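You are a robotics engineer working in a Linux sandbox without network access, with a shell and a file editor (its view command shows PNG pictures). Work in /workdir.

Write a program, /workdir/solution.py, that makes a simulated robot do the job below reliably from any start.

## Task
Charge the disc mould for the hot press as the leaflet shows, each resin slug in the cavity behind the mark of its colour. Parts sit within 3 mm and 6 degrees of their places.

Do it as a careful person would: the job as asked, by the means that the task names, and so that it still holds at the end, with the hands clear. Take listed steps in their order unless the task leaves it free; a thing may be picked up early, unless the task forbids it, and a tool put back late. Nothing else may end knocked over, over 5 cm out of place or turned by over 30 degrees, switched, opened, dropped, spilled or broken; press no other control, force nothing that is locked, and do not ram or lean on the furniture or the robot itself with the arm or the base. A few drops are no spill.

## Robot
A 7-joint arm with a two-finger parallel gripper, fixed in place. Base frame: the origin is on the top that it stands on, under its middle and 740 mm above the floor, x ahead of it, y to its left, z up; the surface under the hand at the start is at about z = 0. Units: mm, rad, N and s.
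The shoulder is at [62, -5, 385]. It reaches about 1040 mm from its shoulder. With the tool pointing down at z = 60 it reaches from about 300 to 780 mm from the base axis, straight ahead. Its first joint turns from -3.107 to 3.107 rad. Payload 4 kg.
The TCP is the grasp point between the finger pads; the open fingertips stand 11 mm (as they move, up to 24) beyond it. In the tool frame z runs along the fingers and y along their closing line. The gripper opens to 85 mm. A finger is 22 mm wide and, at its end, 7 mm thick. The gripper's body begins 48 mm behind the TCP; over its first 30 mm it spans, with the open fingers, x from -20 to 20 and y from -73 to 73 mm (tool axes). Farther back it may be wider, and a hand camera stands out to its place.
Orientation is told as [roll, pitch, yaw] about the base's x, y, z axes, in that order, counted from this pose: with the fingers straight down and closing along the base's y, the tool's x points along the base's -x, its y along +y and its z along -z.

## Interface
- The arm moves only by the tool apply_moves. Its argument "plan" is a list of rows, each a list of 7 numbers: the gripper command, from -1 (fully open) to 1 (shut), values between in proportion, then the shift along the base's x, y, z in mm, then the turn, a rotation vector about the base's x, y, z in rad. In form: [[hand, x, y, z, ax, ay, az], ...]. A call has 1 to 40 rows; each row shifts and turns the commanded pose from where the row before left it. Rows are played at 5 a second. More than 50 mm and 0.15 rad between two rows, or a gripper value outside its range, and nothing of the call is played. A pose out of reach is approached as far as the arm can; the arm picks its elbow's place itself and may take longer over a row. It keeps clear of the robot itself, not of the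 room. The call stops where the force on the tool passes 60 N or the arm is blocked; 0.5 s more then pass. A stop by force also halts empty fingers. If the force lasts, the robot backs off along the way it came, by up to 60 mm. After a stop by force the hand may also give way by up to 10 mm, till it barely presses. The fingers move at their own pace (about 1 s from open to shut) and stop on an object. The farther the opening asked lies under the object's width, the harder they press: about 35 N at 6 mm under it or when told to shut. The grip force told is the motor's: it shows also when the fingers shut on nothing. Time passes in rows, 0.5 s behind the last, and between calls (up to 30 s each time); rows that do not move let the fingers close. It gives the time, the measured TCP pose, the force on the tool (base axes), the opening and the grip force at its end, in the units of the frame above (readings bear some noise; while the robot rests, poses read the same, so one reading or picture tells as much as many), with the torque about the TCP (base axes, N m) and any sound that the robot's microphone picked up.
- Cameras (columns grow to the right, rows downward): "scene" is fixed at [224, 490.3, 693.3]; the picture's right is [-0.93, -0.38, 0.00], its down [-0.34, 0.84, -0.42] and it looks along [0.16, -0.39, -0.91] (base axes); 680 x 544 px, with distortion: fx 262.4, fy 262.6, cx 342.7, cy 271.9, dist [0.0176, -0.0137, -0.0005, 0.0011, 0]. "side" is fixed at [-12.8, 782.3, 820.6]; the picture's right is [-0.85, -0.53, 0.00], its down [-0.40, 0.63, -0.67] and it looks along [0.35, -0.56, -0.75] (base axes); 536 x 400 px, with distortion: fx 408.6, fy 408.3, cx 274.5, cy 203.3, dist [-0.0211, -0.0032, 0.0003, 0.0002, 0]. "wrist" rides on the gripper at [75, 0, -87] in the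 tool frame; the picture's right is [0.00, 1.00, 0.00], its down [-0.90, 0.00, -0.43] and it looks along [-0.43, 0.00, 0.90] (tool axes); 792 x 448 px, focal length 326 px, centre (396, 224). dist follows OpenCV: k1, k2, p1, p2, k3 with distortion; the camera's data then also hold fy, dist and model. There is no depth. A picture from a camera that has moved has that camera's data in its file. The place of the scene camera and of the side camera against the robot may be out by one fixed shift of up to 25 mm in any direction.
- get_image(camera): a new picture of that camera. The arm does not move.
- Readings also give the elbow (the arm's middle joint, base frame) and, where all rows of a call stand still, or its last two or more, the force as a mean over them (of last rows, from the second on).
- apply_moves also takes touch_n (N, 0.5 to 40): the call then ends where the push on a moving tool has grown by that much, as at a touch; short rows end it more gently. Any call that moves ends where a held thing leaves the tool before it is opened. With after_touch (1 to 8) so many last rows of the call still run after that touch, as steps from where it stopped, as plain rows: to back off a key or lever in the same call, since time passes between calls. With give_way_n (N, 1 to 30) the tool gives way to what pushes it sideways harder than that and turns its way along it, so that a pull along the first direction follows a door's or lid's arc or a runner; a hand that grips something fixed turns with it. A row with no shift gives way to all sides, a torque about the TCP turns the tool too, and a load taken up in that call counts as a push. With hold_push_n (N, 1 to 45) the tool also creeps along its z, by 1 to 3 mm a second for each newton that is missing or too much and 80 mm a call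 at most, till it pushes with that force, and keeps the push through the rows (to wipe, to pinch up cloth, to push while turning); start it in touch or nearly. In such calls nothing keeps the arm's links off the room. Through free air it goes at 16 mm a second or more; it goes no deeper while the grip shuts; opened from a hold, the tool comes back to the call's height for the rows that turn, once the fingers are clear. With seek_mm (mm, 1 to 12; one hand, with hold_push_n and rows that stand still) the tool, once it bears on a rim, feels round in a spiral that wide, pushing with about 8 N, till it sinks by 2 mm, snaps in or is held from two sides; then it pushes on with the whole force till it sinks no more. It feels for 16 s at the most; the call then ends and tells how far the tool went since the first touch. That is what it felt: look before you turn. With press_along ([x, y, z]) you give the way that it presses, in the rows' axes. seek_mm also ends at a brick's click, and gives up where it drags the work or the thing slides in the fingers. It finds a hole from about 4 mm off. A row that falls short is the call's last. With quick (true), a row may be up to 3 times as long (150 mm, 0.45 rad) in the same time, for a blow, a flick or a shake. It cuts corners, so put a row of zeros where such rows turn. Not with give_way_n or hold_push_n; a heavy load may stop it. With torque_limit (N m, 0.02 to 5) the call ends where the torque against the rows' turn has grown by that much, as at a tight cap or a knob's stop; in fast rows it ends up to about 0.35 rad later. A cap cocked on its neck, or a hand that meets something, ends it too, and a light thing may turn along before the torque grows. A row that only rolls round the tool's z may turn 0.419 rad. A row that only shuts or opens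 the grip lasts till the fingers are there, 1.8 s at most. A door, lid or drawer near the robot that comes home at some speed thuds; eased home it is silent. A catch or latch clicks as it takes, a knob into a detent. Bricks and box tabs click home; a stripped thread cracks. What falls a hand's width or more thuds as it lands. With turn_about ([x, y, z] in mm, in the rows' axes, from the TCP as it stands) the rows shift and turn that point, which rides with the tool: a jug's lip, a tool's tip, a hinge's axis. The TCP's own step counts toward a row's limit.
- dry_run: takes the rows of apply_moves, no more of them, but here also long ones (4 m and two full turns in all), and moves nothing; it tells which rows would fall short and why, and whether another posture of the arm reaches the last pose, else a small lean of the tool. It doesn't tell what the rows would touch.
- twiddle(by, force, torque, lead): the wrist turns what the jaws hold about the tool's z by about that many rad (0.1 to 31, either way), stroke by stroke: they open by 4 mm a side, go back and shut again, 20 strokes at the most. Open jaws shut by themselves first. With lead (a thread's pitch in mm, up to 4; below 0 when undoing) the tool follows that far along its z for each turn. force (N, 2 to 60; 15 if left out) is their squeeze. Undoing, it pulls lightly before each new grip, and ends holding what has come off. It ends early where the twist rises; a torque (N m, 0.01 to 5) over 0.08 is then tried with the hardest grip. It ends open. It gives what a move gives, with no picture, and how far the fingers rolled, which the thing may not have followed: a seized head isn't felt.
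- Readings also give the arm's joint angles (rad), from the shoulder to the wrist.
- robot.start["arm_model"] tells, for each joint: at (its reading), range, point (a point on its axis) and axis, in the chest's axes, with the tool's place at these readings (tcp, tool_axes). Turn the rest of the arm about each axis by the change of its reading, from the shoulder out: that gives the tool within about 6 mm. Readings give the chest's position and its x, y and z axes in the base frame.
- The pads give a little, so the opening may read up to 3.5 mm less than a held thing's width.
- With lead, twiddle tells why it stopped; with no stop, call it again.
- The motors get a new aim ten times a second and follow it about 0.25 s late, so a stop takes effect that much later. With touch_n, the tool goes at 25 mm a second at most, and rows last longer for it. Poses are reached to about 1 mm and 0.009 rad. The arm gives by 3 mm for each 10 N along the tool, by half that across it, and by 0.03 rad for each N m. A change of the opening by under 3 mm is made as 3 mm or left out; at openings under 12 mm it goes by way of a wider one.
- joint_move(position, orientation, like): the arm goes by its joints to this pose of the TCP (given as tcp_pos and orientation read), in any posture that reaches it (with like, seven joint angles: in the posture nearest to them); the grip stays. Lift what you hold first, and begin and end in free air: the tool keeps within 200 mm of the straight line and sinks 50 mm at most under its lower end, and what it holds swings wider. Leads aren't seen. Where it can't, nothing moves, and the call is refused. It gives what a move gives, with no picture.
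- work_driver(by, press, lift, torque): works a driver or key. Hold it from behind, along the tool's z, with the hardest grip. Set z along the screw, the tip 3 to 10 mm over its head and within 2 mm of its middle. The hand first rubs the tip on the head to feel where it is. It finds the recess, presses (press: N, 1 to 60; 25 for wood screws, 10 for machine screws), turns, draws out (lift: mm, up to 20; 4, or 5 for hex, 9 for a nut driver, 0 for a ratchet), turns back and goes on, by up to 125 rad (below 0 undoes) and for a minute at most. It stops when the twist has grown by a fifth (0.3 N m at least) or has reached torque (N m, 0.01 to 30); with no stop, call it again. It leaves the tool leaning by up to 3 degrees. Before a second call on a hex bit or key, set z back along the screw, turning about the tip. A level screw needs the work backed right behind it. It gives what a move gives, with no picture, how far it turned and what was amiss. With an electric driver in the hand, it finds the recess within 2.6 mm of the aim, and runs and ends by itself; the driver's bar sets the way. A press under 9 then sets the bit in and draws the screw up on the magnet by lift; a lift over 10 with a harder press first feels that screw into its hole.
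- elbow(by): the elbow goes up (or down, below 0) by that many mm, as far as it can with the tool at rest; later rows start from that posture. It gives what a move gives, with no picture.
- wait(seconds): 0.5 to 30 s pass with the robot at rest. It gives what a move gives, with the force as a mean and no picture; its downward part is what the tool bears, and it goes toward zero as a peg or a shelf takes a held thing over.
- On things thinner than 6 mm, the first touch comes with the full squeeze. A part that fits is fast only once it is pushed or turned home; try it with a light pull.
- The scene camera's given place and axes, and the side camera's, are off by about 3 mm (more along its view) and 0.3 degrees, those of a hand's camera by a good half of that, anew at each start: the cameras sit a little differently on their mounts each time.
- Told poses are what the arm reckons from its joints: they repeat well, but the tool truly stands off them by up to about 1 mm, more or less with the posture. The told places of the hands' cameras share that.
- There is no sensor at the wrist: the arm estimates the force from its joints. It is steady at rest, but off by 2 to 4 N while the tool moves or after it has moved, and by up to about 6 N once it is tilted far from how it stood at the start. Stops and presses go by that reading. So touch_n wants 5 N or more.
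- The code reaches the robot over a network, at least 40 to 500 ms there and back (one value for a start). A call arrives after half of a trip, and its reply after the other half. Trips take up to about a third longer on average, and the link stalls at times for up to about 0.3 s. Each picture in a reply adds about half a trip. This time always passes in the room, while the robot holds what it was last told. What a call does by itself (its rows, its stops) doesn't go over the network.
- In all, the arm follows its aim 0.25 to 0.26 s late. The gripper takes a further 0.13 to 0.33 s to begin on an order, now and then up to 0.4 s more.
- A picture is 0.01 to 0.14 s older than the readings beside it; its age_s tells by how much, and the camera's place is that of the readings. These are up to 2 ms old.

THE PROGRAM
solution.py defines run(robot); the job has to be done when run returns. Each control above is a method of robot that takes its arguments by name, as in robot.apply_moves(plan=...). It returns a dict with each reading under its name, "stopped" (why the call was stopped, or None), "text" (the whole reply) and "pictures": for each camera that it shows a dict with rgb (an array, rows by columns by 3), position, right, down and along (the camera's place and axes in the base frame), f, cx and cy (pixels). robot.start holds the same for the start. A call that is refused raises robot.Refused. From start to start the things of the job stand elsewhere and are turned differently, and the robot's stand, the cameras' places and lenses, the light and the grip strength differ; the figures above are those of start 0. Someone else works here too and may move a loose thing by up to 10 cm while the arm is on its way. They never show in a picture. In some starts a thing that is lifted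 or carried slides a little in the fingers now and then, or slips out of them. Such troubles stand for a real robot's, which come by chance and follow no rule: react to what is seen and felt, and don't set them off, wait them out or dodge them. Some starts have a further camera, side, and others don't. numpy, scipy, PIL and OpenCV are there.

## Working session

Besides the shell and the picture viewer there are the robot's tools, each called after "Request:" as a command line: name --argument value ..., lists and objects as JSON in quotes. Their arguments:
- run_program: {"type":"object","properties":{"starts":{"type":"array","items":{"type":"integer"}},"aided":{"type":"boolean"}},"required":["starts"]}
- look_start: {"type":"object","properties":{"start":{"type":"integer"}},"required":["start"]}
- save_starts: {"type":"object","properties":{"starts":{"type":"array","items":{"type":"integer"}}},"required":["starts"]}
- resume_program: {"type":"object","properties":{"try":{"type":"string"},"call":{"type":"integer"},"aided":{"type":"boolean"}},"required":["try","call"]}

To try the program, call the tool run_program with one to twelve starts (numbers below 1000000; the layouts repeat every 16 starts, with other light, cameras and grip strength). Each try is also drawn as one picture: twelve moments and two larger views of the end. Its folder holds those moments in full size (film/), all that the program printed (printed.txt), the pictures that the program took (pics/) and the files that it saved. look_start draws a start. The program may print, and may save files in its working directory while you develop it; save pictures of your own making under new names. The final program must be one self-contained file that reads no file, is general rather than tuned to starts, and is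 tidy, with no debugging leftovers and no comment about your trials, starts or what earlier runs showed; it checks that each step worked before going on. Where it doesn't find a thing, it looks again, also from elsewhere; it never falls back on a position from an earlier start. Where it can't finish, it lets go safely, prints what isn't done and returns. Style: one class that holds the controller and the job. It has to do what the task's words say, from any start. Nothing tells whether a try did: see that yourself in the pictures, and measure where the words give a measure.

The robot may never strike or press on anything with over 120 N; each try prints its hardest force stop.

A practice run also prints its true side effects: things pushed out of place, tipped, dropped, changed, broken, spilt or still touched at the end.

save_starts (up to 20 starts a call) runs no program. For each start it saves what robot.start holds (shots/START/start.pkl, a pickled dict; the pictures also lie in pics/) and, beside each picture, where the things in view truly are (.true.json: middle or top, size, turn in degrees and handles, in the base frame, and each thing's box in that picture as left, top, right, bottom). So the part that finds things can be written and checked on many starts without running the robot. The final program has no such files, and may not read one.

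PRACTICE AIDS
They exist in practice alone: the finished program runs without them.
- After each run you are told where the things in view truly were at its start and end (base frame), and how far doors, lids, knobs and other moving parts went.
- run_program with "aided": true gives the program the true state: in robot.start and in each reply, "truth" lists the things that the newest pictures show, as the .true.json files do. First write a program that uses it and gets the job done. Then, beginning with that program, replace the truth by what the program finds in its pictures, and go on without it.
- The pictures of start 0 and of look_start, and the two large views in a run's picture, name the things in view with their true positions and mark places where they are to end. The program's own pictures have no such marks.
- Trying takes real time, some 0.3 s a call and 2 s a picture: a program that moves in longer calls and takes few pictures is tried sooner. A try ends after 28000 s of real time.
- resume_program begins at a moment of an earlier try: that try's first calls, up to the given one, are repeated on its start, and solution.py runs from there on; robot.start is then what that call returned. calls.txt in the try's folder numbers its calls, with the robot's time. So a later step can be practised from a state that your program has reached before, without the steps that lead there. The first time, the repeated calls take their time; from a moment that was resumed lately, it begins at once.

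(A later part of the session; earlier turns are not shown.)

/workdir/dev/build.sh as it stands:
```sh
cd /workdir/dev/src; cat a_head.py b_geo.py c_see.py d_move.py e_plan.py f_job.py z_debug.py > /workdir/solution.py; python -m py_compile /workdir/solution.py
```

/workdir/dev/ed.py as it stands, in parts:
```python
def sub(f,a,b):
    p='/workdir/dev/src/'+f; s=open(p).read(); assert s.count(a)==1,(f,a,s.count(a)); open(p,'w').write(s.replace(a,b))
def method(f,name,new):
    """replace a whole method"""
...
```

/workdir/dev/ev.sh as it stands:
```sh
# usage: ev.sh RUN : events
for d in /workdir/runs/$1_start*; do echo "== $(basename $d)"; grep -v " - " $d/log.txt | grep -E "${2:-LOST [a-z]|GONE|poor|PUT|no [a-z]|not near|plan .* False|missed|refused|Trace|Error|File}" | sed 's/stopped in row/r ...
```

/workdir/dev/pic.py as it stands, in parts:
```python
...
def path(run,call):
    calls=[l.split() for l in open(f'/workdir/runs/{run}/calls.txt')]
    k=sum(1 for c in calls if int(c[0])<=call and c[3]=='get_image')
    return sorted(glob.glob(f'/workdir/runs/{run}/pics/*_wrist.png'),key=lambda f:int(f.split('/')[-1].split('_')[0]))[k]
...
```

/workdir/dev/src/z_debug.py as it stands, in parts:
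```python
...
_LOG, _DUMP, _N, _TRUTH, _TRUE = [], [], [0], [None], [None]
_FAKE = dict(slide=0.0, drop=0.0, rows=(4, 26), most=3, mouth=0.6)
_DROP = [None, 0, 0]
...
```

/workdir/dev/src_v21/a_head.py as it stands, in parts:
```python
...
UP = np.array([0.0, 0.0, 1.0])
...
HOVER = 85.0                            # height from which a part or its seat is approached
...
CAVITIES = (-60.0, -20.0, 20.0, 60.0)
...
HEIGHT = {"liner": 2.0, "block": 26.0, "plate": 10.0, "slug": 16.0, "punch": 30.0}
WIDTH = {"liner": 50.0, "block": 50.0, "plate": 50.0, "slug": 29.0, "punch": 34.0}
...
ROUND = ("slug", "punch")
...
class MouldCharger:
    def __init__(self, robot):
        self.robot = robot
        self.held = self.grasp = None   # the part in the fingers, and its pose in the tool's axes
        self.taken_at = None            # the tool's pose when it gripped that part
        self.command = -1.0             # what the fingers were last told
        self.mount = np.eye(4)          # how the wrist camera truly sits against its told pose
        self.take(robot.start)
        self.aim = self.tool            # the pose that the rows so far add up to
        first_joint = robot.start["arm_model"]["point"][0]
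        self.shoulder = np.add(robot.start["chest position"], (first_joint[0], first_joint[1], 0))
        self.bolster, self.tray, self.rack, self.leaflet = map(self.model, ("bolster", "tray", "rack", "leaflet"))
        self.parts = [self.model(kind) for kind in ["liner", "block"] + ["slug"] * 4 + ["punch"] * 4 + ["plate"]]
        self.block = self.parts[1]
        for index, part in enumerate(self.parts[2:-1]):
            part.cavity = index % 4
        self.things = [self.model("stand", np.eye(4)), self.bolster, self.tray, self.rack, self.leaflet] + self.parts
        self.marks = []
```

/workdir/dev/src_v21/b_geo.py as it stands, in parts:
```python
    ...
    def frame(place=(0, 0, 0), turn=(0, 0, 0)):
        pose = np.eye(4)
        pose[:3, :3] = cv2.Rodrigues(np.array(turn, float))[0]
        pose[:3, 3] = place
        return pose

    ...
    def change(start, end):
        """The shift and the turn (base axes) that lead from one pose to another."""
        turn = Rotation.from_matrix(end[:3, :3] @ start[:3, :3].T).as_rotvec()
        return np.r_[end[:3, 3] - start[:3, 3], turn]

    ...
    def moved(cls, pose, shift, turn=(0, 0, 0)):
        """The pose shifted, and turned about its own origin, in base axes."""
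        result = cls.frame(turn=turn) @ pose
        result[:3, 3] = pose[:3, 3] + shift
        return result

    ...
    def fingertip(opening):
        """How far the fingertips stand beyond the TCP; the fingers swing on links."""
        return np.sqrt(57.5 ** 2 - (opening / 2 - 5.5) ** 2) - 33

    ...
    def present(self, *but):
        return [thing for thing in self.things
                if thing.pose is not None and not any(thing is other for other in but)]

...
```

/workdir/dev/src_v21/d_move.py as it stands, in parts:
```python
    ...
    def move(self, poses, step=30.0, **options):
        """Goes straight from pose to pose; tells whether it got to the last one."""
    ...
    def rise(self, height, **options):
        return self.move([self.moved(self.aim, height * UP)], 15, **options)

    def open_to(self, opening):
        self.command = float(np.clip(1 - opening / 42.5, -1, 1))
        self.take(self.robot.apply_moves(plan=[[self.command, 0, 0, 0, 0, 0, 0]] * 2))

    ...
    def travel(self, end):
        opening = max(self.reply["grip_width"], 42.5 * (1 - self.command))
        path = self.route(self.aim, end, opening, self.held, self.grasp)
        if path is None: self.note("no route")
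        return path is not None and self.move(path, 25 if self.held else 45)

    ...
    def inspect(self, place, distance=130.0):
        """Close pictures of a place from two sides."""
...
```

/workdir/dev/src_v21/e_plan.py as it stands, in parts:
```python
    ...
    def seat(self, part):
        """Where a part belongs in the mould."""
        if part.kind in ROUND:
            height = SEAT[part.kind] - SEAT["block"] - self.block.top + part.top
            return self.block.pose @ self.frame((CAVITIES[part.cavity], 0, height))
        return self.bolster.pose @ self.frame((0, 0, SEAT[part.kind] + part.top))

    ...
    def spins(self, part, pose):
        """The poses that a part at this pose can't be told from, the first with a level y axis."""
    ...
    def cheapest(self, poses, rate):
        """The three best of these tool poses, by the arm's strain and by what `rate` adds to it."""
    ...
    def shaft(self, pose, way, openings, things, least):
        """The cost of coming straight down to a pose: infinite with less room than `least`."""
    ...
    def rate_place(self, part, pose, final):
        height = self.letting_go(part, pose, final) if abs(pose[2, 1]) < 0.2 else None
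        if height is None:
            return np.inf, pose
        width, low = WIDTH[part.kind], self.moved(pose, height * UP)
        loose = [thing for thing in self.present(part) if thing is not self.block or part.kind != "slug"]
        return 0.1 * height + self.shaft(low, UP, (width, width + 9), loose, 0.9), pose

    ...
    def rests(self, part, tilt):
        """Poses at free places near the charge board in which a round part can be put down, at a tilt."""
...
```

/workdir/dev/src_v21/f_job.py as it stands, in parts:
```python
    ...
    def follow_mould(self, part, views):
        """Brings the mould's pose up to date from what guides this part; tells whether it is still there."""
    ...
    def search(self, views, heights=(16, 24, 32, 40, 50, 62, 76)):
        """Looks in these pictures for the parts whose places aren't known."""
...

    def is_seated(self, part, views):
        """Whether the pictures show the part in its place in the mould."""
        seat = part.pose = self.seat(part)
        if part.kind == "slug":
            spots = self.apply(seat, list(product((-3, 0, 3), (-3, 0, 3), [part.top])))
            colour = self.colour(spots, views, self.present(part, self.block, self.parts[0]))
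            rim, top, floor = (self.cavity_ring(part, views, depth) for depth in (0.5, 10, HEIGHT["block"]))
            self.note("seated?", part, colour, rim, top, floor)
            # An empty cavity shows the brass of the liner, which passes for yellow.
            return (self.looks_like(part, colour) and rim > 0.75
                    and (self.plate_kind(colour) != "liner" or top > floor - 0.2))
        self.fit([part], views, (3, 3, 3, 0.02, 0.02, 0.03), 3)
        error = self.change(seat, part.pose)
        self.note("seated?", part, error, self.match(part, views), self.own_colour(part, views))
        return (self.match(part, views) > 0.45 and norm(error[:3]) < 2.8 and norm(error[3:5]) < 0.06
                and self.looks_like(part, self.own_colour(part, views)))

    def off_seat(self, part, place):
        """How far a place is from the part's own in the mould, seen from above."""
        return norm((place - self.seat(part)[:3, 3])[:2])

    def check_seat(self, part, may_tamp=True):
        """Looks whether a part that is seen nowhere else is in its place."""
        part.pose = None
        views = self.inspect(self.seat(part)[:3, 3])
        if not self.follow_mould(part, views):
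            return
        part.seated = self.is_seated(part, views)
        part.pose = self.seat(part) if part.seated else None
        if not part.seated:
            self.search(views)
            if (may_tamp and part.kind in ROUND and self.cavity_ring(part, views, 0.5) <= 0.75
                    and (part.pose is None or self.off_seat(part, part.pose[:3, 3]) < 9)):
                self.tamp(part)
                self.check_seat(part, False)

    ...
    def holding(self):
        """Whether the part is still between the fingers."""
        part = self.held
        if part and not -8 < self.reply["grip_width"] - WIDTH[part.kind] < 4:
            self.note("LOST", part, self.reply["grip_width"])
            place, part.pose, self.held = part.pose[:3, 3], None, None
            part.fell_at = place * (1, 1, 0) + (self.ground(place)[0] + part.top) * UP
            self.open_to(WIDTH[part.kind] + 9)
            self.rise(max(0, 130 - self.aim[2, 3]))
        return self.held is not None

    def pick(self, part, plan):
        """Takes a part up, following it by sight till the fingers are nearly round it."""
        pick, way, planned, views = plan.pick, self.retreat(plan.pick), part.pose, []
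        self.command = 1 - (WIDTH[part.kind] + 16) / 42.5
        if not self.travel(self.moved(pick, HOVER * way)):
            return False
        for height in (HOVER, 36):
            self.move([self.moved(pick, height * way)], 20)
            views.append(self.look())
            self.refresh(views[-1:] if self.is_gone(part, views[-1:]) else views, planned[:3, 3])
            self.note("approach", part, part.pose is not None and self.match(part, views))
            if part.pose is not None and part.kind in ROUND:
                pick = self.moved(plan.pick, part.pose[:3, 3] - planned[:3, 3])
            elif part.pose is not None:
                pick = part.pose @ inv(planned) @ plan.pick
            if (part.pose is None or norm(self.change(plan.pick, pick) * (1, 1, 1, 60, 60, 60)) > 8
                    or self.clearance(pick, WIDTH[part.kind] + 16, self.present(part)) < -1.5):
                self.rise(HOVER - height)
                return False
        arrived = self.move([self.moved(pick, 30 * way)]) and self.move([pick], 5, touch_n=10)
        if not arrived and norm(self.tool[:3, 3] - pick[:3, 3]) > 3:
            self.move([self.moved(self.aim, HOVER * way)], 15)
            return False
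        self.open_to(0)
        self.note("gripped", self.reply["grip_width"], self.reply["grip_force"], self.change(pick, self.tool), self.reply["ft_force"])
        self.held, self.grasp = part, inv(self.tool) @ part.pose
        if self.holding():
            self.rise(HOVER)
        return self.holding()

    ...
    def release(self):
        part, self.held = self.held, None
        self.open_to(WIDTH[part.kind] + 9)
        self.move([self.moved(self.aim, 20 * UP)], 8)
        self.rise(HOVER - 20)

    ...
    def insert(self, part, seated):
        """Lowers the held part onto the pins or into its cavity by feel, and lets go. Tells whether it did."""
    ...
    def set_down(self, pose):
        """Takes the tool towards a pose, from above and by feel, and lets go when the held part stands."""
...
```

```bash
cd /workdir/dev; cat ed.py; python - <<'E'
import sys; sys.path.insert(0,'/workdir/dev')
from ed import *
F='f_job.py'
method(F,'tamp','''    def clear_mouth(self, part):
        """Grips whatever leans in the mouth of a round part's cavity, as it comes, and puts it down elsewhere."""
        sunk, others, options = 8.0, self.present(part), []
        leaning = self.block.pose @ self.frame((CAVITIES[part.cavity], 0, self.block.top - sunk + part.top))
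        part.pose = None
        for tilt in (0, 0.25, -0.25):
            grip = self.frame((sunk - part.top + 2.5 + 11 * abs(tilt)) * UP, (0, np.pi + tilt, 0))
            grip = grip @ self.frame(-self.fingertip(HEIGHT["slug"]) * UP)
            picks = self.cheapest([spin @ grip for spin in self.spins(part, leaning)],
                                  lambda pose: (self.shaft(pose, UP, (WIDTH[part.kind], 64), others, 0.9), pose))
            places = self.cheapest([spin @ grip for rest in self.rests(part, 0) for spin in self.spins(part, rest)],
                                   lambda pose: self.rate_place(part, pose, False))
            options += [(first + second + 4 * abs(tilt), pick, place) for (first, pick), (second, place) in product(picks, places)]
        if not options:
            return
        _, pick, place = min(options, key=lambda option: option[0])
        self.open_to(64)
        if self.travel(self.moved(pick, HOVER * UP)) and self.move([self.moved(pick, 40 * UP)]):
            self.move([pick], 5, touch_n=10)
            self.open_to(0)
            self.note("mouth", self.change(pick, self.tool), self.reply["grip_width"], self.reply["ft_force"])
            if self.reply["grip_width"] > 10:
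                self.held, self.grasp, self.width = part, inv(pick) @ leaning, self.reply["grip_width"]
        self.rise(HOVER)
        if self.holding():
            self.set_down(place)
''')
method(F,'check_seat','''    def check_seat(self, part, mouth_is_clear=False):
        """Looks whether a part that is seen nowhere else is in its place."""
        part.pose = None
        views = self.inspect(self.seat(part)[:3, 3])
        if not self.follow_mould(part, views):
            return
        part.seated = self.is_seated(part, views, 0.7 if mouth_is_clear else 0.87)
        part.pose = self.seat(part) if part.seated else None
        if part.seated:
            return
        self.search(views)
        if part.kind in ROUND and not mouth_is_clear and (part.pose is None or self.off_seat(part, part.pose[:3, 3]) < 12):
            self.clear_mouth(part)
            if part.pose is None and part.fell_at is None:
                self.check_seat(part, True)
''')
sub(F,'''    def is_seated(self, part, views):
        """Whether the pictures show the part in its place in the mould."""''','''    def is_seated(self, part, views, least_rim):
        """Whether the pictures show the part in its place; over a slug, so much of the cavity's rim must be free."""''')
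sub(F,"rim > 0.75\n","rim > least_rim\n")
sub(F,'''not -8 < self.reply["grip_width"] - WIDTH[part.kind] < 4:''','''not -8 < self.reply["grip_width"] - self.width < 4:''')
sub(F,'''            self.open_to(WIDTH[part.kind] + 9)
            self.rise(max(0, 130''','''            self.open_to(self.width + 9)
            self.rise(max(0, 130''')
sub(F,"self.held, self.grasp = part, inv(self.tool) @ part.pose","self.held, self.grasp, self.width = part, inv(self.tool) @ part.pose, WIDTH[part.kind]")
sub(F,'''        part, self.held = self.held, None
        self.open_to(WIDTH[part.kind] + 9)''','''        self.held = None
        self.open_to(self.width + 9)''')
sub('a_head.py',"        self.taken_at = None ","        self.width = 0.0                # of that part, between the pads\n        self.taken_at = None ")
E
sh build.sh; grep -n "taken_at" src/*.py; grep -n "get_image\|^ *17[0-9] \|^ *34[0-9] " ../runs/021_start20/calls.txt | sed -n 1,3p; sed -n 170,182p ../runs/021_start20/calls.txt | cut -c1-150
```

```text
def sub(f,a,b):
    p='/workdir/dev/src/'+f; s=open(p).read(); assert s.count(a)==1,(f,a,s.count(a)); open(p,'w').write(s.replace(a,b))
def method(f,name,new):
    """replace a whole method"""
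    import re
    p='/workdir/dev/src/'+f; s=open(p).read()
    m=re.search(r'(    @\w+(\(.*\))?\n)*    def '+name+r'\(.*?(?=\n\n    (def |@|# ---)|\n\n\ndef |\Z)',s,re.S) if False else None
    lines=s.split('\n'); i=[k for k,l in enumerate(lines) if l.startswith('    def '+name+'(')]; assert len(i)==1,name
    a=i[0]
    while lines[a-1].startswith('    @'): a-=1
    b=i[0]+1
    while b<len(lines) and (lines[b].startswith('     ') or not lines[b].strip()): b+=1
    while not lines[b-1].strip(): b-=1
    lines[a:b]=new.strip('\n').split('\n') if new else []
    if not new: del lines[a]
    open(p,'w').write('\n'.join(lines))
src/a_head.py:62:        self.taken_at = None            # the tool's pose when it gripped that part
src/f_job.py:374:        self.taken_at = self.moved(self.aim, -HOVER * UP)
src/f_job.py:382:            self.set_down(self.taken_at)
src/f_job.py:408:                self.set_down(self.taken_at)
4:4 11.7 s get_image
7:7 14.0 s get_image
10:10 18.1 s get_image
170 265.0 s apply_moves
171 266.4 s apply_moves
172 268.0 s apply_moves
173 270.1 s apply_moves
174 271.6 s apply_moves
175 273.1 s apply_moves
176 274.3 s wait
177 274.4 s get_image
178 276.1 s apply_moves
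179 277.3 s wait
180 277.4 s get_image
181 279.4 s apply_moves
182 280.5 s wait
```

Request:
run_program --starts '[20,23]' --aided true

```text
start 20: the program ran to its end; ended at 1104 s after 754 calls; force stops 0; side effects: none; picture: runs/022_start20/film.png
truly, at the start (base frame, mm): mould bolster middle [330.0, 150.0, 46.0], turned -90.0 degrees; brass liner plate middle [215.0, -122.0, 21.0], turned -93.0 degrees; cavity block middle [302.0, -126.0, 33.0], turned -93.0 degrees; pressure plate middle [389.0, -130.0, 25.0], turned -93.0 degrees; yellow resin slug middle [309.0, 397.0, 16.0], turned -90.0 degrees; mould punch middle [311.0, 573.0, 19.0], turned -155.0 degrees; black resin slug middle [316.0, 514.0, 16.0], turned 25.0 degrees; mould punch middle [381.0, 463.0, 23.0], turned -90.0 degrees; green resin slug middle [309.0, 331.0, 16.0], turned -90.0 degrees; mould punch middle [381.0, 397.0, 23.0], turned -90.0 degrees; blue resin slug middle [309.0, 463.0, 16.0], turned -90.0 degrees; mould punch middle [549.0, 570.0, 15.0], turned -73.0 degrees; disc mould leaflet middle [542.0, 111.0, 133.0], turned -89.0 degrees
truly, at the end (base frame, mm): mould bolster middle [330.0, 150.0, 46.0], turned -90.0 degrees; brass liner plate middle [330.0, 150.0, 20.0], turned 90.0 degrees; cavity block middle [330.0, 150.0, 34.0], turned 90.0 degrees; pressure plate middle [330.0, 151.0, 72.0], turned 90.0 degrees; yellow resin slug middle [330.0, 210.0, 29.0], turned -97.0 degrees; mould punch middle [331.0, 91.0, 52.0], turned -153.0 degrees; black resin slug middle [330.0, 171.0, 29.0], turned 4.0 degrees; mould punch middle [330.0, 170.0, 52.0], turned -50.0 degrees; green resin slug middle [330.0, 130.0, 29.0], turned -83.0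 degrees; mould punch middle [330.0, 210.0, 52.0], turned -106.0 degrees; blue resin slug middle [330.0, 91.0, 29.0], turned -54.0 degrees; mould punch middle [330.0, 130.0, 52.0], turned -31.0 degrees; disc mould leaflet middle [542.0, 111.0, 133.0], turned -89.0 degrees; plate board middle [302.0, -126.0, 10.0], turned -93.0 degrees; charge board middle [345.0, 430.0, 4.0], turned -90.0 degrees
The mould is charged.
clock 1103.9 calls 754 cpu 85

start 23: the program ran to its end; ended at 708 s after 509 calls; force stops 0; side effects: none; picture: runs/022_start23/film.png
truly, at the start (base frame, mm): mould bolster middle [280.0, 200.0, 46.0], turned -90.0 degrees; brass liner plate middle [188.0, -113.0, 21.0], turned -98.0 degrees; cavity block middle [275.0, -126.0, 33.0], turned -98.0 degrees; pressure plate middle [361.0, -138.0, 25.0], turned -98.0 degrees; yellow resin slug middle [259.0, 447.0, 16.0], turned -90.0 degrees; mould punch middle [361.0, 599.0, 23.0], turned -114.0 degrees; black resin slug middle [259.0, 579.0, 16.0], turned -90.0 degrees; mould punch middle [331.0, 513.0, 23.0], turned -90.0 degrees; green resin slug middle [259.0, 381.0, 16.0], turned -90.0 degrees; mould punch middle [331.0, 447.0, 23.0], turned -90.0 degrees; blue resin slug middle [259.0, 513.0, 16.0], turned -90.0 degrees; mould punch middle [289.0, 690.0, 15.0], turned 147.0 degrees; disc mould leaflet middle [496.0, 243.0, 133.0], turned -93.0 degrees
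truly, at the end (base frame, mm): mould bolster middle [280.0, 200.0, 46.0], turned -90.0 degrees; brass liner plate middle [280.0, 200.0, 20.0], turned 90.0 degrees; cavity block middle [280.0, 200.0, 34.0], turned 90.0 degrees; pressure plate middle [280.0, 201.0, 72.0], turned 90.0 degrees; yellow resin slug middle [280.0, 260.0, 29.0], turned -68.0 degrees; mould punch middle [280.0, 180.0, 52.0], turned -106.0 degrees; black resin slug middle [281.0, 220.0, 29.0], turned -175.0 degrees; mould punch middle [280.0, 220.0, 52.0], turned -67.0 degrees; green resin slug middle [280.0, 180.0, 29.0], turned -100.0 degrees; mould punch middle [280.0, 260.0, 52.0], turned -77.0 degrees; blue resin slug middle [280.0, 139.0, 29.0], turned -98.0 degrees; mould punch middle [280.0, 139.0, 52.0], turned -4.0 degrees; disc mould leaflet middle [496.0, 243.0, 133.0], turned -93.0 degrees; plate board middle [275.0, -126.0, 10.0], turned -98.0 degrees; charge board middle [295.0, 480.0, 4.0], turned -90.0 degrees
The mould is charged.
clock 707.6 calls 509 cpu 55
```

```bash
cd /workdir; sh dev/ev.sh 022 "FAKE| mouth|seated\? (slug|punch)|LOST|not near|no [a-z]|drag|PUT|Trace|set down" 140 70
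```

```text
== 022_start20
 222.2 #136 FAKE mouth drop 3.37
 222.2 #136 LOST slug0@[327.0 209.6 66.5] y18.1 t0.3 0.000
 233.4 #144 seated? slug0@[330.2 211.2 29.0] y-90.1 t0.0 [0.83 0.68 0.16] 0.53 0.18 -0.17
 244.2 #149 mouth [-1.16 0.86 1.35 -0.003 0.002 0.009] 21.6 [-4.10 2.80 2.40]
 252.0 #152 LOST slug0@[184.7 389.9 72.4] y-95.9 t0.3 0.000
 297.3 #189 seated? slug0@[329.8 210.5 29.0] y-90.2 t0.0 [0.87 0.73 0.30] 0.89 0.29 0.26
 332.9 #217 FAKE mouth drop 4.41
 332.9 #217 LOST slug1@[334.4 172.5 62.6] y-29.1 t0.4 0.000
 341.9 #225 seated? slug1@[329.1 171.0 29.0] y-89.8 t0.0 [0.22 0.23 0.23] 0.64 -0.018 -0.099
 351.6 #230 mouth [0.39 -0.33 0.35 0.000 0.004 -0.001] 28.8 [-0.80 0.30 -0.50]
 363.3 #233 set down slug1@[184.6 390.4 11.7] y-41.4 t0.3 [0.45 -0.42 3.65 -0.005 -0.001 0.003]
 409.3 #271 seated? slug1@[329.2 170.7 29.0] y-89.9 t0.0 [0.31 0.31 0.32] 0.99 0.14 0.16
 442.8 #299 FAKE mouth drop 4.47
 442.8 #299 LOST slug2@[333.5 132.5 66.0] y-13.9 t0.1 0.000
 452.1 #307 seated? slug2@[329.6 130.6 29.0] y-89.8 t0.0 [0.22 0.42 0.28] 0.69 -0.19 -0.29
 461.7 #312 mouth [-0.085 -0.039 0.25 -0.003 -0.002 -0.002] 28.8 [0.10 -0.60 0.000]
 473.6 #315 set down slug2@[184.2 391.1 11.7] y-36.0 t0.2 [0.15 0.18 3.65 -0.001 0.003 -0.007]
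 509.6 #341 set down slug2@[184.0 389.9 12.2] y-90.0 t19.9 [-0.22 -0.94 -0.30 -0.002 -0.001 0.002]
 557.1 #379 seated? slug2@[329.4 130.9 29.0] y-89.9 t0.0 [0.33 0.54 0.40] 0.99 0.26 0.22
 602.9 #414 seated? slug3@[329.7 91.1 29.0] y-89.8 t0.0 [0.28 0.40 0.71] 0.98 0.34 0.29
 636.4 #442 FAKE mouth drop 5.64
 636.4 #442 LOST punch0@[326.0 205.9 75.7] y36.9 t0.2 1.70
 647.9 #450 seated? punch0@[331.0 212.1 52.4] y-90.1 t0.1 [1.22 0.84 0.41 -0.002 0.001 -0.000] 0.29 [0.85 0.88 0.92]
 647.9 #450 searched [punch LOST punch1@[380.0 463.4 23.0] y-0.0 t0.0 punch2@[549.6 570.7 15.0] y0.0 t0.0 punch3@[310.9 573.6 20.5] y94.9 t2
 662.4 #455 mouth [4.30 0.24 3.14 0.005 -0.009 -0.004] 35.3 [4.50 -0.20 3.60]
 674.2 #458 set down punch0@[184.3 431.4 20.8] y-89.6 t0.0 [0.18 0.48 5.75 0.000 -0.000 0.002]
 721.6 #496 seated? punch0@[329.3 211.4 52.9] y-90.0 t0.6 [-0.092 0.059 0.88 0.003 -0.010 -0.000] 0.74 [0.87 0.89 0.93]
 742.4 #514 LOST punch1@[380.3 463.5 81.9] y-0.1 t0.1 0.000
 781.2 #544 FAKE mouth drop 5.41
 781.2 #544 LOST punch1@[334.9 179.7 74.7] y18.8 t0.6 2.70
 791.8 #552 seated? punch1@[329.7 168.9 51.1] y-89.7 t0.0 [0.66 -1.16 -0.94 0.000 -0.001 -0.000] 0.16 [0.74 0.76 0.81]
 791.8 #552 searched [punch LOST punch2@[549.6 570.7 15.0] y0.0 t0.0 punch3@[311.1 573.4 20.4] y95.6 t20.0]
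 805.4 #557 mouth [3.90 -1.40 3.64 -0.001 -0.009 -0.003] 39.7 [5.70 -2.80 5.80]
 818.0 #560 set down punch1@[184.7 470.7 23.4] y-86.8 t0.1 [0.61 -0.22 8.35 -0.001 -0.002 -0.003]
 867.6 #598 seated? punch1@[328.7 170.4 52.2] y-89.8 t0.3 [-0.076 -0.38 0.19 0.003 -0.004 -0.000] 0.78 [0.87 0.89 0.93]
 918.5 #633 seated? punch2@[327.8 130.4 50.1] y-89.8 t0.3 [-1.30 -0.55 -1.96 -0.006 -0.002 0.000] 0.83 [0.87 0.88 0.91]
 961.1 #661 FAKE mouth drop 4.06
 961.1 #661 LOST punch3@[327.0 85.8 74.0] y126.7 t0.0 0.000
 972.8 #669 seated? punch3@[329.5 91.0 52.1] y-89.7 t0.0 [-0.18 0.52 0.077 0.001 -0.000 0.000] 0.22 [0.94 0.95 0.98]
 972.8 #669 searched [punch LOST]
 988.3 #674 mouth [-2.10 0.62 0.84 -0.001 0.010 0.000] 34.4 [-2.10 2.60 0.60]
1001.1 #677 set down punch3@[303.9 430.9 26.3] y-101.6 t0.2 [-0.12 -0.12 3.25 -0.000 0.004 -0.004]
1050.9 #718 seated? punch3@[329.3 90.5 51.0] y-89.6 t0.4 [-0.81 -0.40 -1.01 -0.007 -0.002 -0.000] 0.79 [0.87 0.89 0.92]
== 022_start23
 226.2 #140 seated? slug0@[280.3 260.1 29.0] y-90.0 t0.0 [0.88 0.75 0.28] 0.95 0.63 0.30
 262.5 #168 FAKE mouth drop 5.63
 262.5 #168 LOST slug1@[275.6 218.7 66.9] y-23.5 t0.4 0.000
 271.4 #176 seated? slug1@[279.6 220.8 29.0] y-90.0 t0.0 [0.18 0.18 0.18] 0.70 0.19 0.036
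 280.6 #181 mouth [0.79 0.56 1.55 -0.006 -0.002 -0.005] 16.1 [2.10 1.70 2.20]
 293.8 #184 set down slug1@[54.7 520.4 12.4] y-49.5 t0.3 [-0.035 0.51 4.35 0.002 -0.004 -0.000]
 336.4 #210 set down slug1@[54.6 520.2 7.72] y90.2 t179.6 [-0.078 0.28 -0.36 0.006 -0.004 0.001]
 389.8 #252 seated? slug1@[279.6 220.1 29.0] y-90.2 t0.0 [0.29 0.30 0.31] 0.99 0.35 0.21
 432.0 #290 seated? slug2@[279.4 180.3 29.0] y-90.2 t0.0 [0.31 0.53 0.39] 0.99 0.53 0.32
 477.9 #328 seated? slug3@[279.4 140.1 29.0] y-90.0 t0.0 [0.28 0.39 0.67] 0.99 0.41 0.42
 520.3 #363 seated? punch0@[279.4 260.1 52.0] y-90.0 t0.3 [-0.027 -0.43 0.030 0.004 0.004 0.000] 0.80 [0.87 0.89 0.92]
 552.5 #391 FAKE mouth drop 2.76
 552.5 #391 LOST punch1@[277.9 222.8 69.1] y7.1 t0.2 0.000
 560.7 #399 seated? punch1@[280.4 219.7 53.3] y-90.0 t0.4 [0.042 -0.15 1.31 -0.000 0.007 -0.000] 0.78 [0.88 0.90 0.94]
 605.5 #437 seated? punch2@[280.5 180.0 53.6] y-89.9 t0.0 [0.13 -0.31 1.60 -0.000 0.001 -0.000] 0.79 [0.88 0.90 0.93]
 653.6 #472 seated? punch3@[280.4 138.7 52.5] y-89.9 t0.1 [0.009 -0.52 0.44 0.001 0.001 -0.000] 0.77 [0.88 0.89 0.93]
```

```bash
cd /workdir; sed -i 's/most=3, mouth=0.6)/most=3, mouth=0.0)/' dev/src/z_debug.py; sh dev/build.sh; grep -n "_FAKE = " solution.py; rm -rf dev/src_v22; cp -r dev/src dev/src_v22; df -h /workdir | tail -1; du -sh runs
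```

```text
1459:_FAKE = dict(slide=0.0, drop=0.0, rows=(4, 26), most=3, mouth=0.0)
/dev/vda        252G  4.3G   77G   6% /
2.6G	runs
```

Request:
run_program --starts '[96,97,98,99,100,101,102,103]'

```text
start 96: the program ran to its end; ended at 1490 s after 924 calls; force stops 0; side effects: none; picture: runs/023_start96/film.png
truly, at the start (base frame, mm): mould bolster middle [330.0, 200.0, 46.0], turned -90.0 degrees; brass liner plate middle [220.0, -98.0, 21.0], turned -76.0 degrees; cavity block middle [304.0, -76.0, 33.0], turned -76.0 degrees; pressure plate middle [388.0, -54.0, 25.0], turned -76.0 degrees; yellow resin slug middle [309.0, 447.0, 16.0], turned -90.0 degrees; mould punch middle [394.0, 639.0, 16.0], turned -27.0 degrees; black resin slug middle [309.0, 579.0, 16.0], turned -90.0 degrees; mould punch middle [381.0, 513.0, 23.0], turned -90.0 degrees; green resin slug middle [309.0, 381.0, 16.0], turned -90.0 degrees; mould punch middle [381.0, 447.0, 23.0], turned -90.0 degrees; blue resin slug middle [322.0, 528.0, 16.0], turned 129.0 degrees; mould punch middle [381.0, 381.0, 23.0], turned -90.0 degrees; disc mould leaflet middle [563.0, 186.0, 133.0], turned -90.0 degrees; plate board middle [304.0, -76.0, 10.0], turned -76.0 degrees
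truly, at the end (base frame, mm): mould bolster middle [330.0, 200.0, 46.0], turned -90.0 degrees; brass liner plate middle [330.0, 200.0, 20.0], turned 90.0 degrees; cavity block middle [330.0, 200.0, 34.0], turned 90.0 degrees; pressure plate middle [330.0, 201.0, 72.0], turned 90.0 degrees; yellow resin slug middle [330.0, 260.0, 29.0], turned -55.0 degrees; mould punch middle [330.0, 140.0, 52.0], turned -161.0 degrees; black resin slug middle [330.0, 220.0, 29.0], turned -118.0 degrees; mould punch middle [330.0, 181.0, 52.0], turned -70.0 degrees; green resin slug middle [330.0, 181.0, 29.0], turned -117.0 degrees; mould punch middle [330.0, 260.0, 52.0], turned -59.0 degrees; blue resin slug middle [330.0, 140.0, 29.0], turned 161.0 degrees; mould punch middle [330.0, 220.0, 52.0], turned -80.0 degrees; disc mould leaflet middle [563.0, 186.0, 133.0], turned -90.0 degrees; plate board middle [304.0, -76.0, 10.0], turned -76.0 degrees; charge board middle [345.0, 480.0, 4.0], turned -90.0 degrees
The mould is charged.
clock 1490.2 calls 924 cpu 162

start 97: the program ran to its end; ended at 843 s after 557 calls; force stops 0; side effects: none; picture: runs/023_start97/film.png
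truly, at the start (base frame, mm): mould bolster middle [280.0, 200.0, 46.0], turned -90.0 degrees; brass liner plate middle [185.0, -68.0, 21.0], turned -98.0 degrees; cavity block middle [271.0, -80.0, 33.0], turned -98.0 degrees; pressure plate middle [357.0, -92.0, 25.0], turned -98.0 degrees; yellow resin slug middle [259.0, 447.0, 16.0], turned -90.0 degrees; mould punch middle [359.0, 629.0, 16.0], turned -4.0 degrees; black resin slug middle [267.0, 609.0, 16.0], turned -112.0 degrees; mould punch middle [331.0, 513.0, 23.0], turned -90.0 degrees; green resin slug middle [259.0, 381.0, 16.0], turned -90.0 degrees; mould punch middle [331.0, 447.0, 23.0], turned -90.0 degrees; blue resin slug middle [259.0, 513.0, 16.0], turned -90.0 degrees; mould punch middle [480.0, 501.0, 15.0], turned 23.0 degrees; disc mould leaflet middle [530.0, 231.0, 133.0], turned -91.0 degrees; charge board middle [295.0, 480.0, 4.0], turned -90.0 degrees
truly, at the end (base frame, mm): mould bolster middle [280.0, 200.0, 46.0], turned -90.0 degrees; brass liner plate middle [280.0, 200.0, 20.0], turned 90.0 degrees; cavity block middle [280.0, 200.0, 34.0], turned 90.0 degrees; pressure plate middle [279.0, 201.0, 72.0], turned 90.0 degrees; yellow resin slug middle [280.0, 259.0, 29.0], turned -67.0 degrees; mould punch middle [280.0, 139.0, 52.0], turned -46.0 degrees; black resin slug middle [280.0, 219.0, 29.0], turned -144.0 degrees; mould punch middle [280.0, 220.0, 52.0], turned -70.0 degrees; green resin slug middle [280.0, 180.0, 29.0], turned -132.0 degrees; mould punch middle [280.0, 259.0, 52.0], turned -67.0 degrees; blue resin slug middle [281.0, 140.0, 29.0], turned -84.0 degrees; mould punch middle [280.0, 180.0, 52.0], turned 38.0 degrees; disc mould leaflet middle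 [530.0, 231.0, 133.0], turned -91.0 degrees; plate board middle [271.0, -80.0, 10.0], turned -98.0 degrees; charge board middle [295.0, 480.0, 4.0], turned -90.0 degrees
The mould is charged.
clock 843.1 calls 557 cpu 64

start 98: the program ran to its end; ended at 781 s after 474 calls; force stops 0; side effects: none; picture: runs/023_start98/film.png
truly, at the start (base frame, mm): mould bolster middle [330.0, 200.0, 46.0], turned -90.0 degrees; brass liner plate middle [208.0, -93.0, 21.0], turned -84.0 degrees; cavity block middle [295.0, -84.0, 33.0], turned -84.0 degrees; pressure plate middle [381.0, -75.0, 25.0], turned -84.0 degrees; yellow resin slug middle [309.0, 447.0, 16.0], turned -90.0 degrees; mould punch middle [370.0, 624.0, 19.0], turned -84.0 degrees; black resin slug middle [309.0, 579.0, 16.0], turned -90.0 degrees; mould punch middle [381.0, 513.0, 23.0], turned -90.0 degrees; green resin slug middle [309.0, 381.0, 16.0], turned -90.0 degrees; mould punch middle [381.0, 447.0, 23.0], turned -90.0 degrees; blue resin slug middle [296.0, 511.0, 16.0], turned -76.0 degrees; mould punch middle [504.0, 675.0, 15.0], turned 67.0 degrees; charge board middle [345.0, 480.0, 4.0], turned -90.0 degrees
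truly, at the end (base frame, mm): mould bolster middle [330.0, 200.0, 46.0], turned -90.0 degrees; brass liner plate middle [330.0, 200.0, 20.0], turned 90.0 degrees; cavity block middle [330.0, 200.0, 34.0], turned 90.0 degrees; pressure plate middle [330.0, 201.0, 72.0], turned 90.0 degrees; yellow resin slug middle [330.0, 261.0, 29.0], turned -69.0 degrees; mould punch middle [330.0, 140.0, 52.0], turned -63.0 degrees; black resin slug middle [330.0, 220.0, 29.0], turned -143.0 degrees; mould punch middle [331.0, 220.0, 52.0], turned -85.0 degrees; green resin slug middle [330.0, 180.0, 29.0], turned -115.0 degrees; mould punch middle [331.0, 260.0, 52.0], turned -65.0 degrees; blue resin slug middle [330.0, 140.0, 29.0], turned -74.0 degrees; mould punch middle [331.0, 180.0, 52.0], turned 99.0 degrees; disc mould leaflet middle [556.0, 176.0, 133.0], turned -93.0 degrees; plate board middle [295.0, -84.0, 10.0], turned -84.0 degrees; charge board middle [345.0, 480.0, 4.0], turned -90.0 degrees
The mould is charged.
clock 780.9 calls 474 cpu 56

start 99: the program ran to its end; ended at 752 s after 421 calls; force stops 0; side effects: none; picture: runs/023_start99/film.png
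truly, at the start (base frame, mm): mould bolster middle [330.0, 250.0, 46.0], turned -90.0 degrees; brass liner plate middle [228.0, -2.0, 21.0], turned -90.0 degrees; cavity block middle [315.0, -2.0, 33.0], turned -90.0 degrees; pressure plate middle [402.0, -2.0, 25.0], turned -90.0 degrees; yellow resin slug middle [309.0, 497.0, 16.0], turned -90.0 degrees; mould punch middle [410.0, 626.0, 23.0], turned 44.0 degrees; black resin slug middle [309.0, 629.0, 16.0], turned -90.0 degrees; mould punch middle [381.0, 563.0, 23.0], turned -90.0 degrees; green resin slug middle [309.0, 431.0, 16.0], turned -90.0 degrees; mould punch middle [381.0, 497.0, 23.0], turned -90.0 degrees; blue resin slug middle [324.0, 581.0, 16.0], turned 60.0 degrees; mould punch middle [234.0, 672.0, 15.0], turned -50.0 degrees; disc mould leaflet middle [570.0, 280.0, 133.0], turned -87.0 degrees; plate board middle [315.0, -2.0, 10.0], turned -90.0 degrees; charge board middle [345.0, 530.0, 4.0], turned -90.0 degrees
truly, at the end (base frame, mm): mould bolster middle [330.0, 250.0, 46.0], turned -90.0 degrees; brass liner plate middle [330.0, 250.0, 20.0], turned 90.0 degrees; cavity block middle [330.0, 250.0, 34.0], turned -90.0 degrees; pressure plate middle [330.0, 250.0, 72.0], turned 90.0 degrees; yellow resin slug middle [330.0, 310.0, 29.0], turned -73.0 degrees; mould punch middle [331.0, 230.0, 52.0], turned 59.0 degrees; black resin slug middle [330.0, 270.0, 29.0], turned -117.0 degrees; mould punch middle [330.0, 270.0, 52.0], turned -80.0 degrees; green resin slug middle [330.0, 230.0, 29.0], turned -108.0 degrees; mould punch middle [330.0, 310.0, 52.0], turned -71.0 degrees; blue resin slug middle [330.0, 190.0, 29.0], turned 78.0 degrees; mould punch middle [331.0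, 190.0, 52.0], turned -40.0 degrees; disc mould leaflet middle [570.0, 280.0, 133.0], turned -87.0 degrees; plate board middle [315.0, -2.0, 10.0], turned -90.0 degrees; charge board middle [345.0, 530.0, 4.0], turned -90.0 degrees
The mould is charged.
clock 751.8 calls 421 cpu 50

start 100: the program ran to its end; ended at 782 s after 504 calls; force stops 0; side effects: none; picture: runs/023_start100/film.png
truly, at the start (base frame, mm): mould bolster middle [330.0, 150.0, 46.0], turned -90.0 degrees; brass liner plate middle [215.0, -122.0, 21.0], turned -93.0 degrees; cavity block middle [302.0, -126.0, 33.0], turned -93.0 degrees; pressure plate middle [389.0, -130.0, 25.0], turned -93.0 degrees; yellow resin slug middle [309.0, 397.0, 16.0], turned -90.0 degrees; mould punch middle [311.0, 573.0, 19.0], turned -155.0 degrees; black resin slug middle [316.0, 514.0, 16.0], turned 25.0 degrees; mould punch middle [381.0, 463.0, 23.0], turned -90.0 degrees; green resin slug middle [309.0, 331.0, 16.0], turned -90.0 degrees; mould punch middle [381.0, 397.0, 23.0], turned -90.0 degrees; blue resin slug middle [309.0, 463.0, 16.0], turned -90.0 degrees; mould punch middle [549.0, 570.0, 15.0], turned -73.0 degrees; charge board middle [345.0, 430.0, 4.0], turned -90.0 degrees
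truly, at the end (base frame, mm): mould bolster middle [330.0, 150.0, 46.0], turned -90.0 degrees; brass liner plate middle [330.0, 150.0, 20.0], turned 90.0 degrees; cavity block middle [330.0, 151.0, 34.0], turned 90.0 degrees; pressure plate middle [330.0, 150.0, 72.0], turned 90.0 degrees; yellow resin slug middle [330.0, 211.0, 29.0], turned -39.0 degrees; mould punch middle [330.0, 91.0, 52.0], turned 180.0 degrees; black resin slug middle [329.0, 171.0, 29.0], turned 0.0 degrees; mould punch middle [330.0, 170.0, 52.0], turned -65.0 degrees; green resin slug middle [330.0, 130.0, 29.0], turned -113.0 degrees; mould punch middle [330.0, 210.0, 52.0], turned -64.0 degrees; blue resin slug middle [330.0, 90.0, 29.0], turned -55.0 degrees; mould punch middle [330.0, 130.0, 52.0], turned -42.0 degrees; disc mould leaflet middle [542.0, 111.0, 133.0], turned -89.0 degrees; plate board middle [302.0, -126.0, 10.0], turned -93.0 degrees; charge board middle [345.0, 427.0, 4.0], turned -90.0 degrees
The mould is charged.
clock 782.1 calls 504 cpu 60

start 101: the program ran to its end; ended at 666 s after 482 calls; force stops 0; side effects: none; picture: runs/023_start101/film.png
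truly, at the start (base frame, mm): mould bolster middle [330.0, 150.0, 46.0], turned -90.0 degrees; brass liner plate middle [231.0, -101.0, 21.0], turned -100.0 degrees; cavity block middle [317.0, -116.0, 33.0], turned -100.0 degrees; pressure plate middle [403.0, -130.0, 25.0], turned -100.0 degrees; yellow resin slug middle [309.0, 397.0, 16.0], turned -90.0 degrees; mould punch middle [426.0, 576.0, 16.0], turned -49.0 degrees; black resin slug middle [318.0, 559.0, 16.0], turned 145.0 degrees; mould punch middle [381.0, 463.0, 23.0], turned -90.0 degrees; green resin slug middle [309.0, 331.0, 16.0], turned -90.0 degrees; mould punch middle [381.0, 397.0, 23.0], turned -90.0 degrees; blue resin slug middle [305.0, 446.0, 16.0], turned -19.0 degrees; mould punch middle [553.0, 447.0, 15.0], turned -12.0 degrees; disc mould leaflet middle [575.0, 139.0, 133.0], turned -90.0 degrees; charge board middle [345.0, 430.0, 4.0], turned -90.0 degrees
truly, at the end (base frame, mm): mould bolster middle [330.0, 150.0, 46.0], turned -90.0 degrees; brass liner plate middle [330.0, 150.0, 20.0], turned 90.0 degrees; cavity block middle [330.0, 150.0, 34.0], turned 90.0 degrees; pressure plate middle [330.0, 150.0, 72.0], turned 90.0 degrees; yellow resin slug middle [330.0, 210.0, 29.0], turned -58.0 degrees; mould punch middle [330.0, 91.0, 52.0], turned -51.0 degrees; black resin slug middle [329.0, 170.0, 29.0], turned 105.0 degrees; mould punch middle [330.0, 210.0, 52.0], turned -62.0 degrees; green resin slug middle [330.0, 130.0, 29.0], turned -128.0 degrees; mould punch middle [330.0, 170.0, 52.0], turned -62.0 degrees; blue resin slug middle [330.0, 90.0, 29.0], turned -6.0 degrees; mould punch middle [330.0, 130.0, 52.0], turned 13.0 degrees; disc mould leaflet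 middle [575.0, 139.0, 133.0], turned -90.0 degrees; plate board middle [317.0, -116.0, 10.0], turned -100.0 degrees; charge board middle [345.0, 430.0, 4.0], turned -90.0 degrees
The mould is charged.
clock 666.1 calls 482 cpu 54

start 102: the program ran to its end; ended at 677 s after 499 calls; force stops 0; side effects: none; picture: runs/023_start102/film.png
truly, at the start (base frame, mm): mould bolster middle [280.0, 200.0, 46.0], turned -90.0 degrees; brass liner plate middle [192.0, -113.0, 21.0], turned -82.0 degrees; cavity block middle [278.0, -101.0, 33.0], turned -82.0 degrees; pressure plate middle [365.0, -89.0, 25.0], turned -82.0 degrees; yellow resin slug middle [259.0, 447.0, 16.0], turned -90.0 degrees; mould punch middle [331.0, 579.0, 23.0], turned -90.0 degrees; black resin slug middle [259.0, 579.0, 16.0], turned -90.0 degrees; mould punch middle [331.0, 513.0, 23.0], turned -90.0 degrees; green resin slug middle [259.0, 381.0, 16.0], turned -90.0 degrees; mould punch middle [331.0, 447.0, 23.0], turned -90.0 degrees; blue resin slug middle [259.0, 513.0, 16.0], turned -90.0 degrees; mould punch middle [169.0, 493.0, 15.0], turned -152.0 degrees; disc mould leaflet middle [525.0, 175.0, 133.0], turned -91.0 degrees; charge board middle [295.0, 480.0, 4.0], turned -90.0 degrees
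truly, at the end (base frame, mm): mould bolster middle [280.0, 200.0, 46.0], turned -90.0 degrees; brass liner plate middle [280.0, 200.0, 20.0], turned 90.0 degrees; cavity block middle [280.0, 201.0, 34.0], turned 90.0 degrees; pressure plate middle [280.0, 201.0, 72.0], turned 90.0 degrees; yellow resin slug middle [280.0, 261.0, 29.0], turned -70.0 degrees; mould punch middle [280.0, 180.0, 52.0], turned -82.0 degrees; black resin slug middle [280.0, 221.0, 29.0], turned -107.0 degrees; mould punch middle [280.0, 260.0, 52.0], turned -85.0 degrees; green resin slug middle [280.0, 180.0, 29.0], turned -111.0 degrees; mould punch middle [280.0, 221.0, 52.0], turned -75.0 degrees; blue resin slug middle [279.0, 141.0, 29.0], turned -94.0 degrees; mould punch middle [280.0, 141.0, 52.0], turned -162.0 degrees; disc mould leaflet middle [525.0, 175.0, 133.0], turned -91.0 degrees; plate board middle [278.0, -101.0, 10.0], turned -82.0 degrees; charge board middle [295.0, 480.0, 4.0], turned -90.0 degrees
The mould is charged.
clock 677.0 calls 499 cpu 60

start 103: the program ran to its end; ended at 620 s after 430 calls; force stops 0; side effects: none; picture: runs/023_start103/film.png
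truly, at the start (base frame, mm): mould bolster middle [280.0, 200.0, 46.0], turned -90.0 degrees; brass liner plate middle [188.0, -113.0, 21.0], turned -98.0 degrees; cavity block middle [275.0, -126.0, 33.0], turned -98.0 degrees; pressure plate middle [361.0, -138.0, 25.0], turned -98.0 degrees; yellow resin slug middle [259.0, 447.0, 16.0], turned -90.0 degrees; mould punch middle [361.0, 599.0, 23.0], turned -114.0 degrees; black resin slug middle [259.0, 579.0, 16.0], turned -90.0 degrees; mould punch middle [331.0, 513.0, 23.0], turned -90.0 degrees; green resin slug middle [259.0, 381.0, 16.0], turned -90.0 degrees; mould punch middle [331.0, 447.0, 23.0], turned -90.0 degrees; blue resin slug middle [259.0, 513.0, 16.0], turned -90.0 degrees; mould punch middle [289.0, 690.0, 15.0], turned 147.0 degrees; disc mould leaflet middle [496.0, 243.0, 133.0], turned -93.0 degrees; charge board middle [295.0, 480.0, 4.0], turned -90.0 degrees
truly, at the end (base frame, mm): mould bolster middle [280.0, 200.0, 46.0], turned -90.0 degrees; brass liner plate middle [280.0, 200.0, 20.0], turned 90.0 degrees; cavity block middle [280.0, 200.0, 34.0], turned 90.0 degrees; pressure plate middle [280.0, 201.0, 72.0], turned 90.0 degrees; yellow resin slug middle [281.0, 260.0, 29.0], turned -72.0 degrees; mould punch middle [280.0, 179.0, 52.0], turned -88.0 degrees; black resin slug middle [281.0, 221.0, 29.0], turned -114.0 degrees; mould punch middle [280.0, 220.0, 52.0], turned -71.0 degrees; green resin slug middle [280.0, 180.0, 29.0], turned -105.0 degrees; mould punch middle [280.0, 259.0, 52.0], turned -70.0 degrees; blue resin slug middle [280.0, 140.0, 29.0], turned -93.0 degrees; mould punch middle [281.0, 140.0, 52.0], turned -7.0 degrees; disc mould leaflet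 middle [496.0, 243.0, 133.0], turned -93.0 degrees; plate board middle [275.0, -126.0, 10.0], turned -98.0 degrees; charge board middle [295.0, 480.0, 4.0], turned -90.0 degrees
The mould is charged.
clock 619.7 calls 430 cpu 50
```

```bash
cd /workdir; sh dev/ev.sh 023 "#[0-9]+ LOST|GONE|PUT|no [a-z]|not near|plan .* False|missed|refused|Trace|Error|File| mouth|drag|sound" 150 30
```

```text
== 023_start100
 214.8 #119 GONE slug0@[308.8 395.6 16.0] y-0.0 t0.0 [[-0.050] 57]
 605.2 #402 no room
 605.2 #402 PUT BACK punch3@[409.8 90.0 136.9] y99.0 t14.7
 655.7 #428 no room
 655.7 #428 PUT BACK punch3@[408.0 89.1 136.0] y111.6 t10.0
== 023_start101
 501.8 #363 plan punch False 1.11 T[15.3 0.000 10.0] tilt 90 [1.02 644.6 33.0 -0.035 -0.15 -0.23] [0.94 493.6 40.1 -0.000 0.000 -0.15]
 537.2 #389 plan punch False 4.85 T[11.7 0.000 19.9] tilt 50 [0.90 672.4 37.5 0.063 0.59 -0.11] [0.93 268.6 42.9 0.10 -0.87 0.12]
== 023_start102
 249.9 #157 LOST slug0@[284.3 182.9 50.0] y-1.6 t7.8 0.000
 271.7 #176 LOST slug0@[280.7 222.5 55.0] y-0.0 t0.0 0.000
 294.3 #195 LOST slug0@[281.1 266.2 55.0] y-0.0 t0.0 0.000
 313.2 #208 mouth [-0.24 -0.30 -0.045 -0.002 -0.002 -0.003] 0.000 [0.80 -0.40 2.10]
== 023_start103
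== 023_start96
 546.2 #360 plan punch False 1.44 T[15.3 0.000 10.0] tilt 90 [1.06 688.5 32.5 0.078 -0.13 0.56] [1.34 545.3 32.1 -0.000 -0.000 0.23]
 586.8 #386 plan punch False 2.81 T[14.4 0.000 15.2] tilt 70 [1.36 609.3 32.7 -0.042 0.20 0.20] [1.41 288.8 38.1 -0.14 -0.88 -0.045]
 641.3 #423 LOST punch3@[183.7 511.1 98.3] y0.0 t0.1 0.000
 656.6 #438 plan punch False 3.18 T[13.3 0.000 17.7] tilt 60 [1.35 659.4 31.8 0.12 0.35 -0.33] [1.41 328.6 40.0 -0.13 -0.70 -0.054]
 662.8 #442 GONE punch3@[136.7 534.1 16.0] y58.8 t82.2 [[19.5] 66]
 670.7 #449 not near punch LOST
 730.4 #481 plan punch False 4.35 T[14.4 0.000 15.2] tilt 70 [1.38 611.4 32.4 0.076 0.20 -0.37] [1.41 288.8 38.1 -0.14 -0.88 -0.045]
 750.9 #495 no route
 768.8 #506 plan punch False 4.98 T[11.7 0.000 19.9] tilt 50 [1.67 565.4 30.2 -0.55 0.19 1.24] [1.36 286.9 34.9 -0.043 -0.87 -0.049]
 832.9 #544 LOST punch3@[186.0 523.2 78.5] y0.0 t0.1 0.000
 906.1 #594 not near punch LOST
 970.0 #625 not near punch LOST
1037.3 #662 not near punch LOST
1097.6 #693 not near punch LOST
1155.2 #724 not near punch LOST
1214.2 #755 not near punch LOST
1291.4 #791 mouth [0.27 -0.59 0.15 0.005 -0.001 -0.002] 33.6 [0.40 1.20 -0.10]
1331.6 #815 LOST punch3@[185.7 523.1 100.0] y0.0 t0.5 0.000
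1339.9 #824 plan punch False 4.85 T[13.3 0.000 17.7] tilt 60 [1.19 668.0 31.7 0.19 0.34 -0.51] [1.41 328.6 40.0 -0.13 -0.70 -0.054]
== 023_start97
  91.0 #45 plan liner False 12.2 T[-94.1 0.000 14.7] tilt -24 [-1.28 294.6 36.9 0.20 0.36 -0.42] [-1.32 350.6 35.7 0.16 0.39 -0.38]
 150.0 #82 no route
   sound #156 , 0.0, 0.0], [0.0, 1.0, 0.0], [0.0, 0.0, 1.0]]
 281.1 #156 LOST slug0@[183.5 258.9 113.9] y8.6 t0.4 0.000
 319.3 #186 LOST slug0@[279.0 258.3 63.5] y26.9 t0.1 0.000
 398.3 #246 GONE slug2@[258.7 380.0 16.0] y0.0 t0.0 [[-0.53] 57]
 657.6 #435 plan punch False 1.16 T[15.3 0.000 10.0] tilt 90 [1.10 663.1 32.4 0.065 -0.13 0.47] [1.34 503.0 32.1 -0.000 -0.000 0.23]
 697.6 #461 plan punch False 4.23 T[11.7 0.000 19.9] tilt 50 [1.40 668.8 30.8 -0.093 0.55 0.17] [1.17 286.2 42.9 -0.11 -0.87 -0.13]
== 023_start98
 280.9 #157 GONE slug1@[309.7 577.4 16.0] y0.0 t0.0 [[-0.75] 57]
 642.5 #395 no room
 642.5 #395 PUT BACK punch3@[409.7 140.1 137.4] y123.6 t15.2
== 023_start99
```

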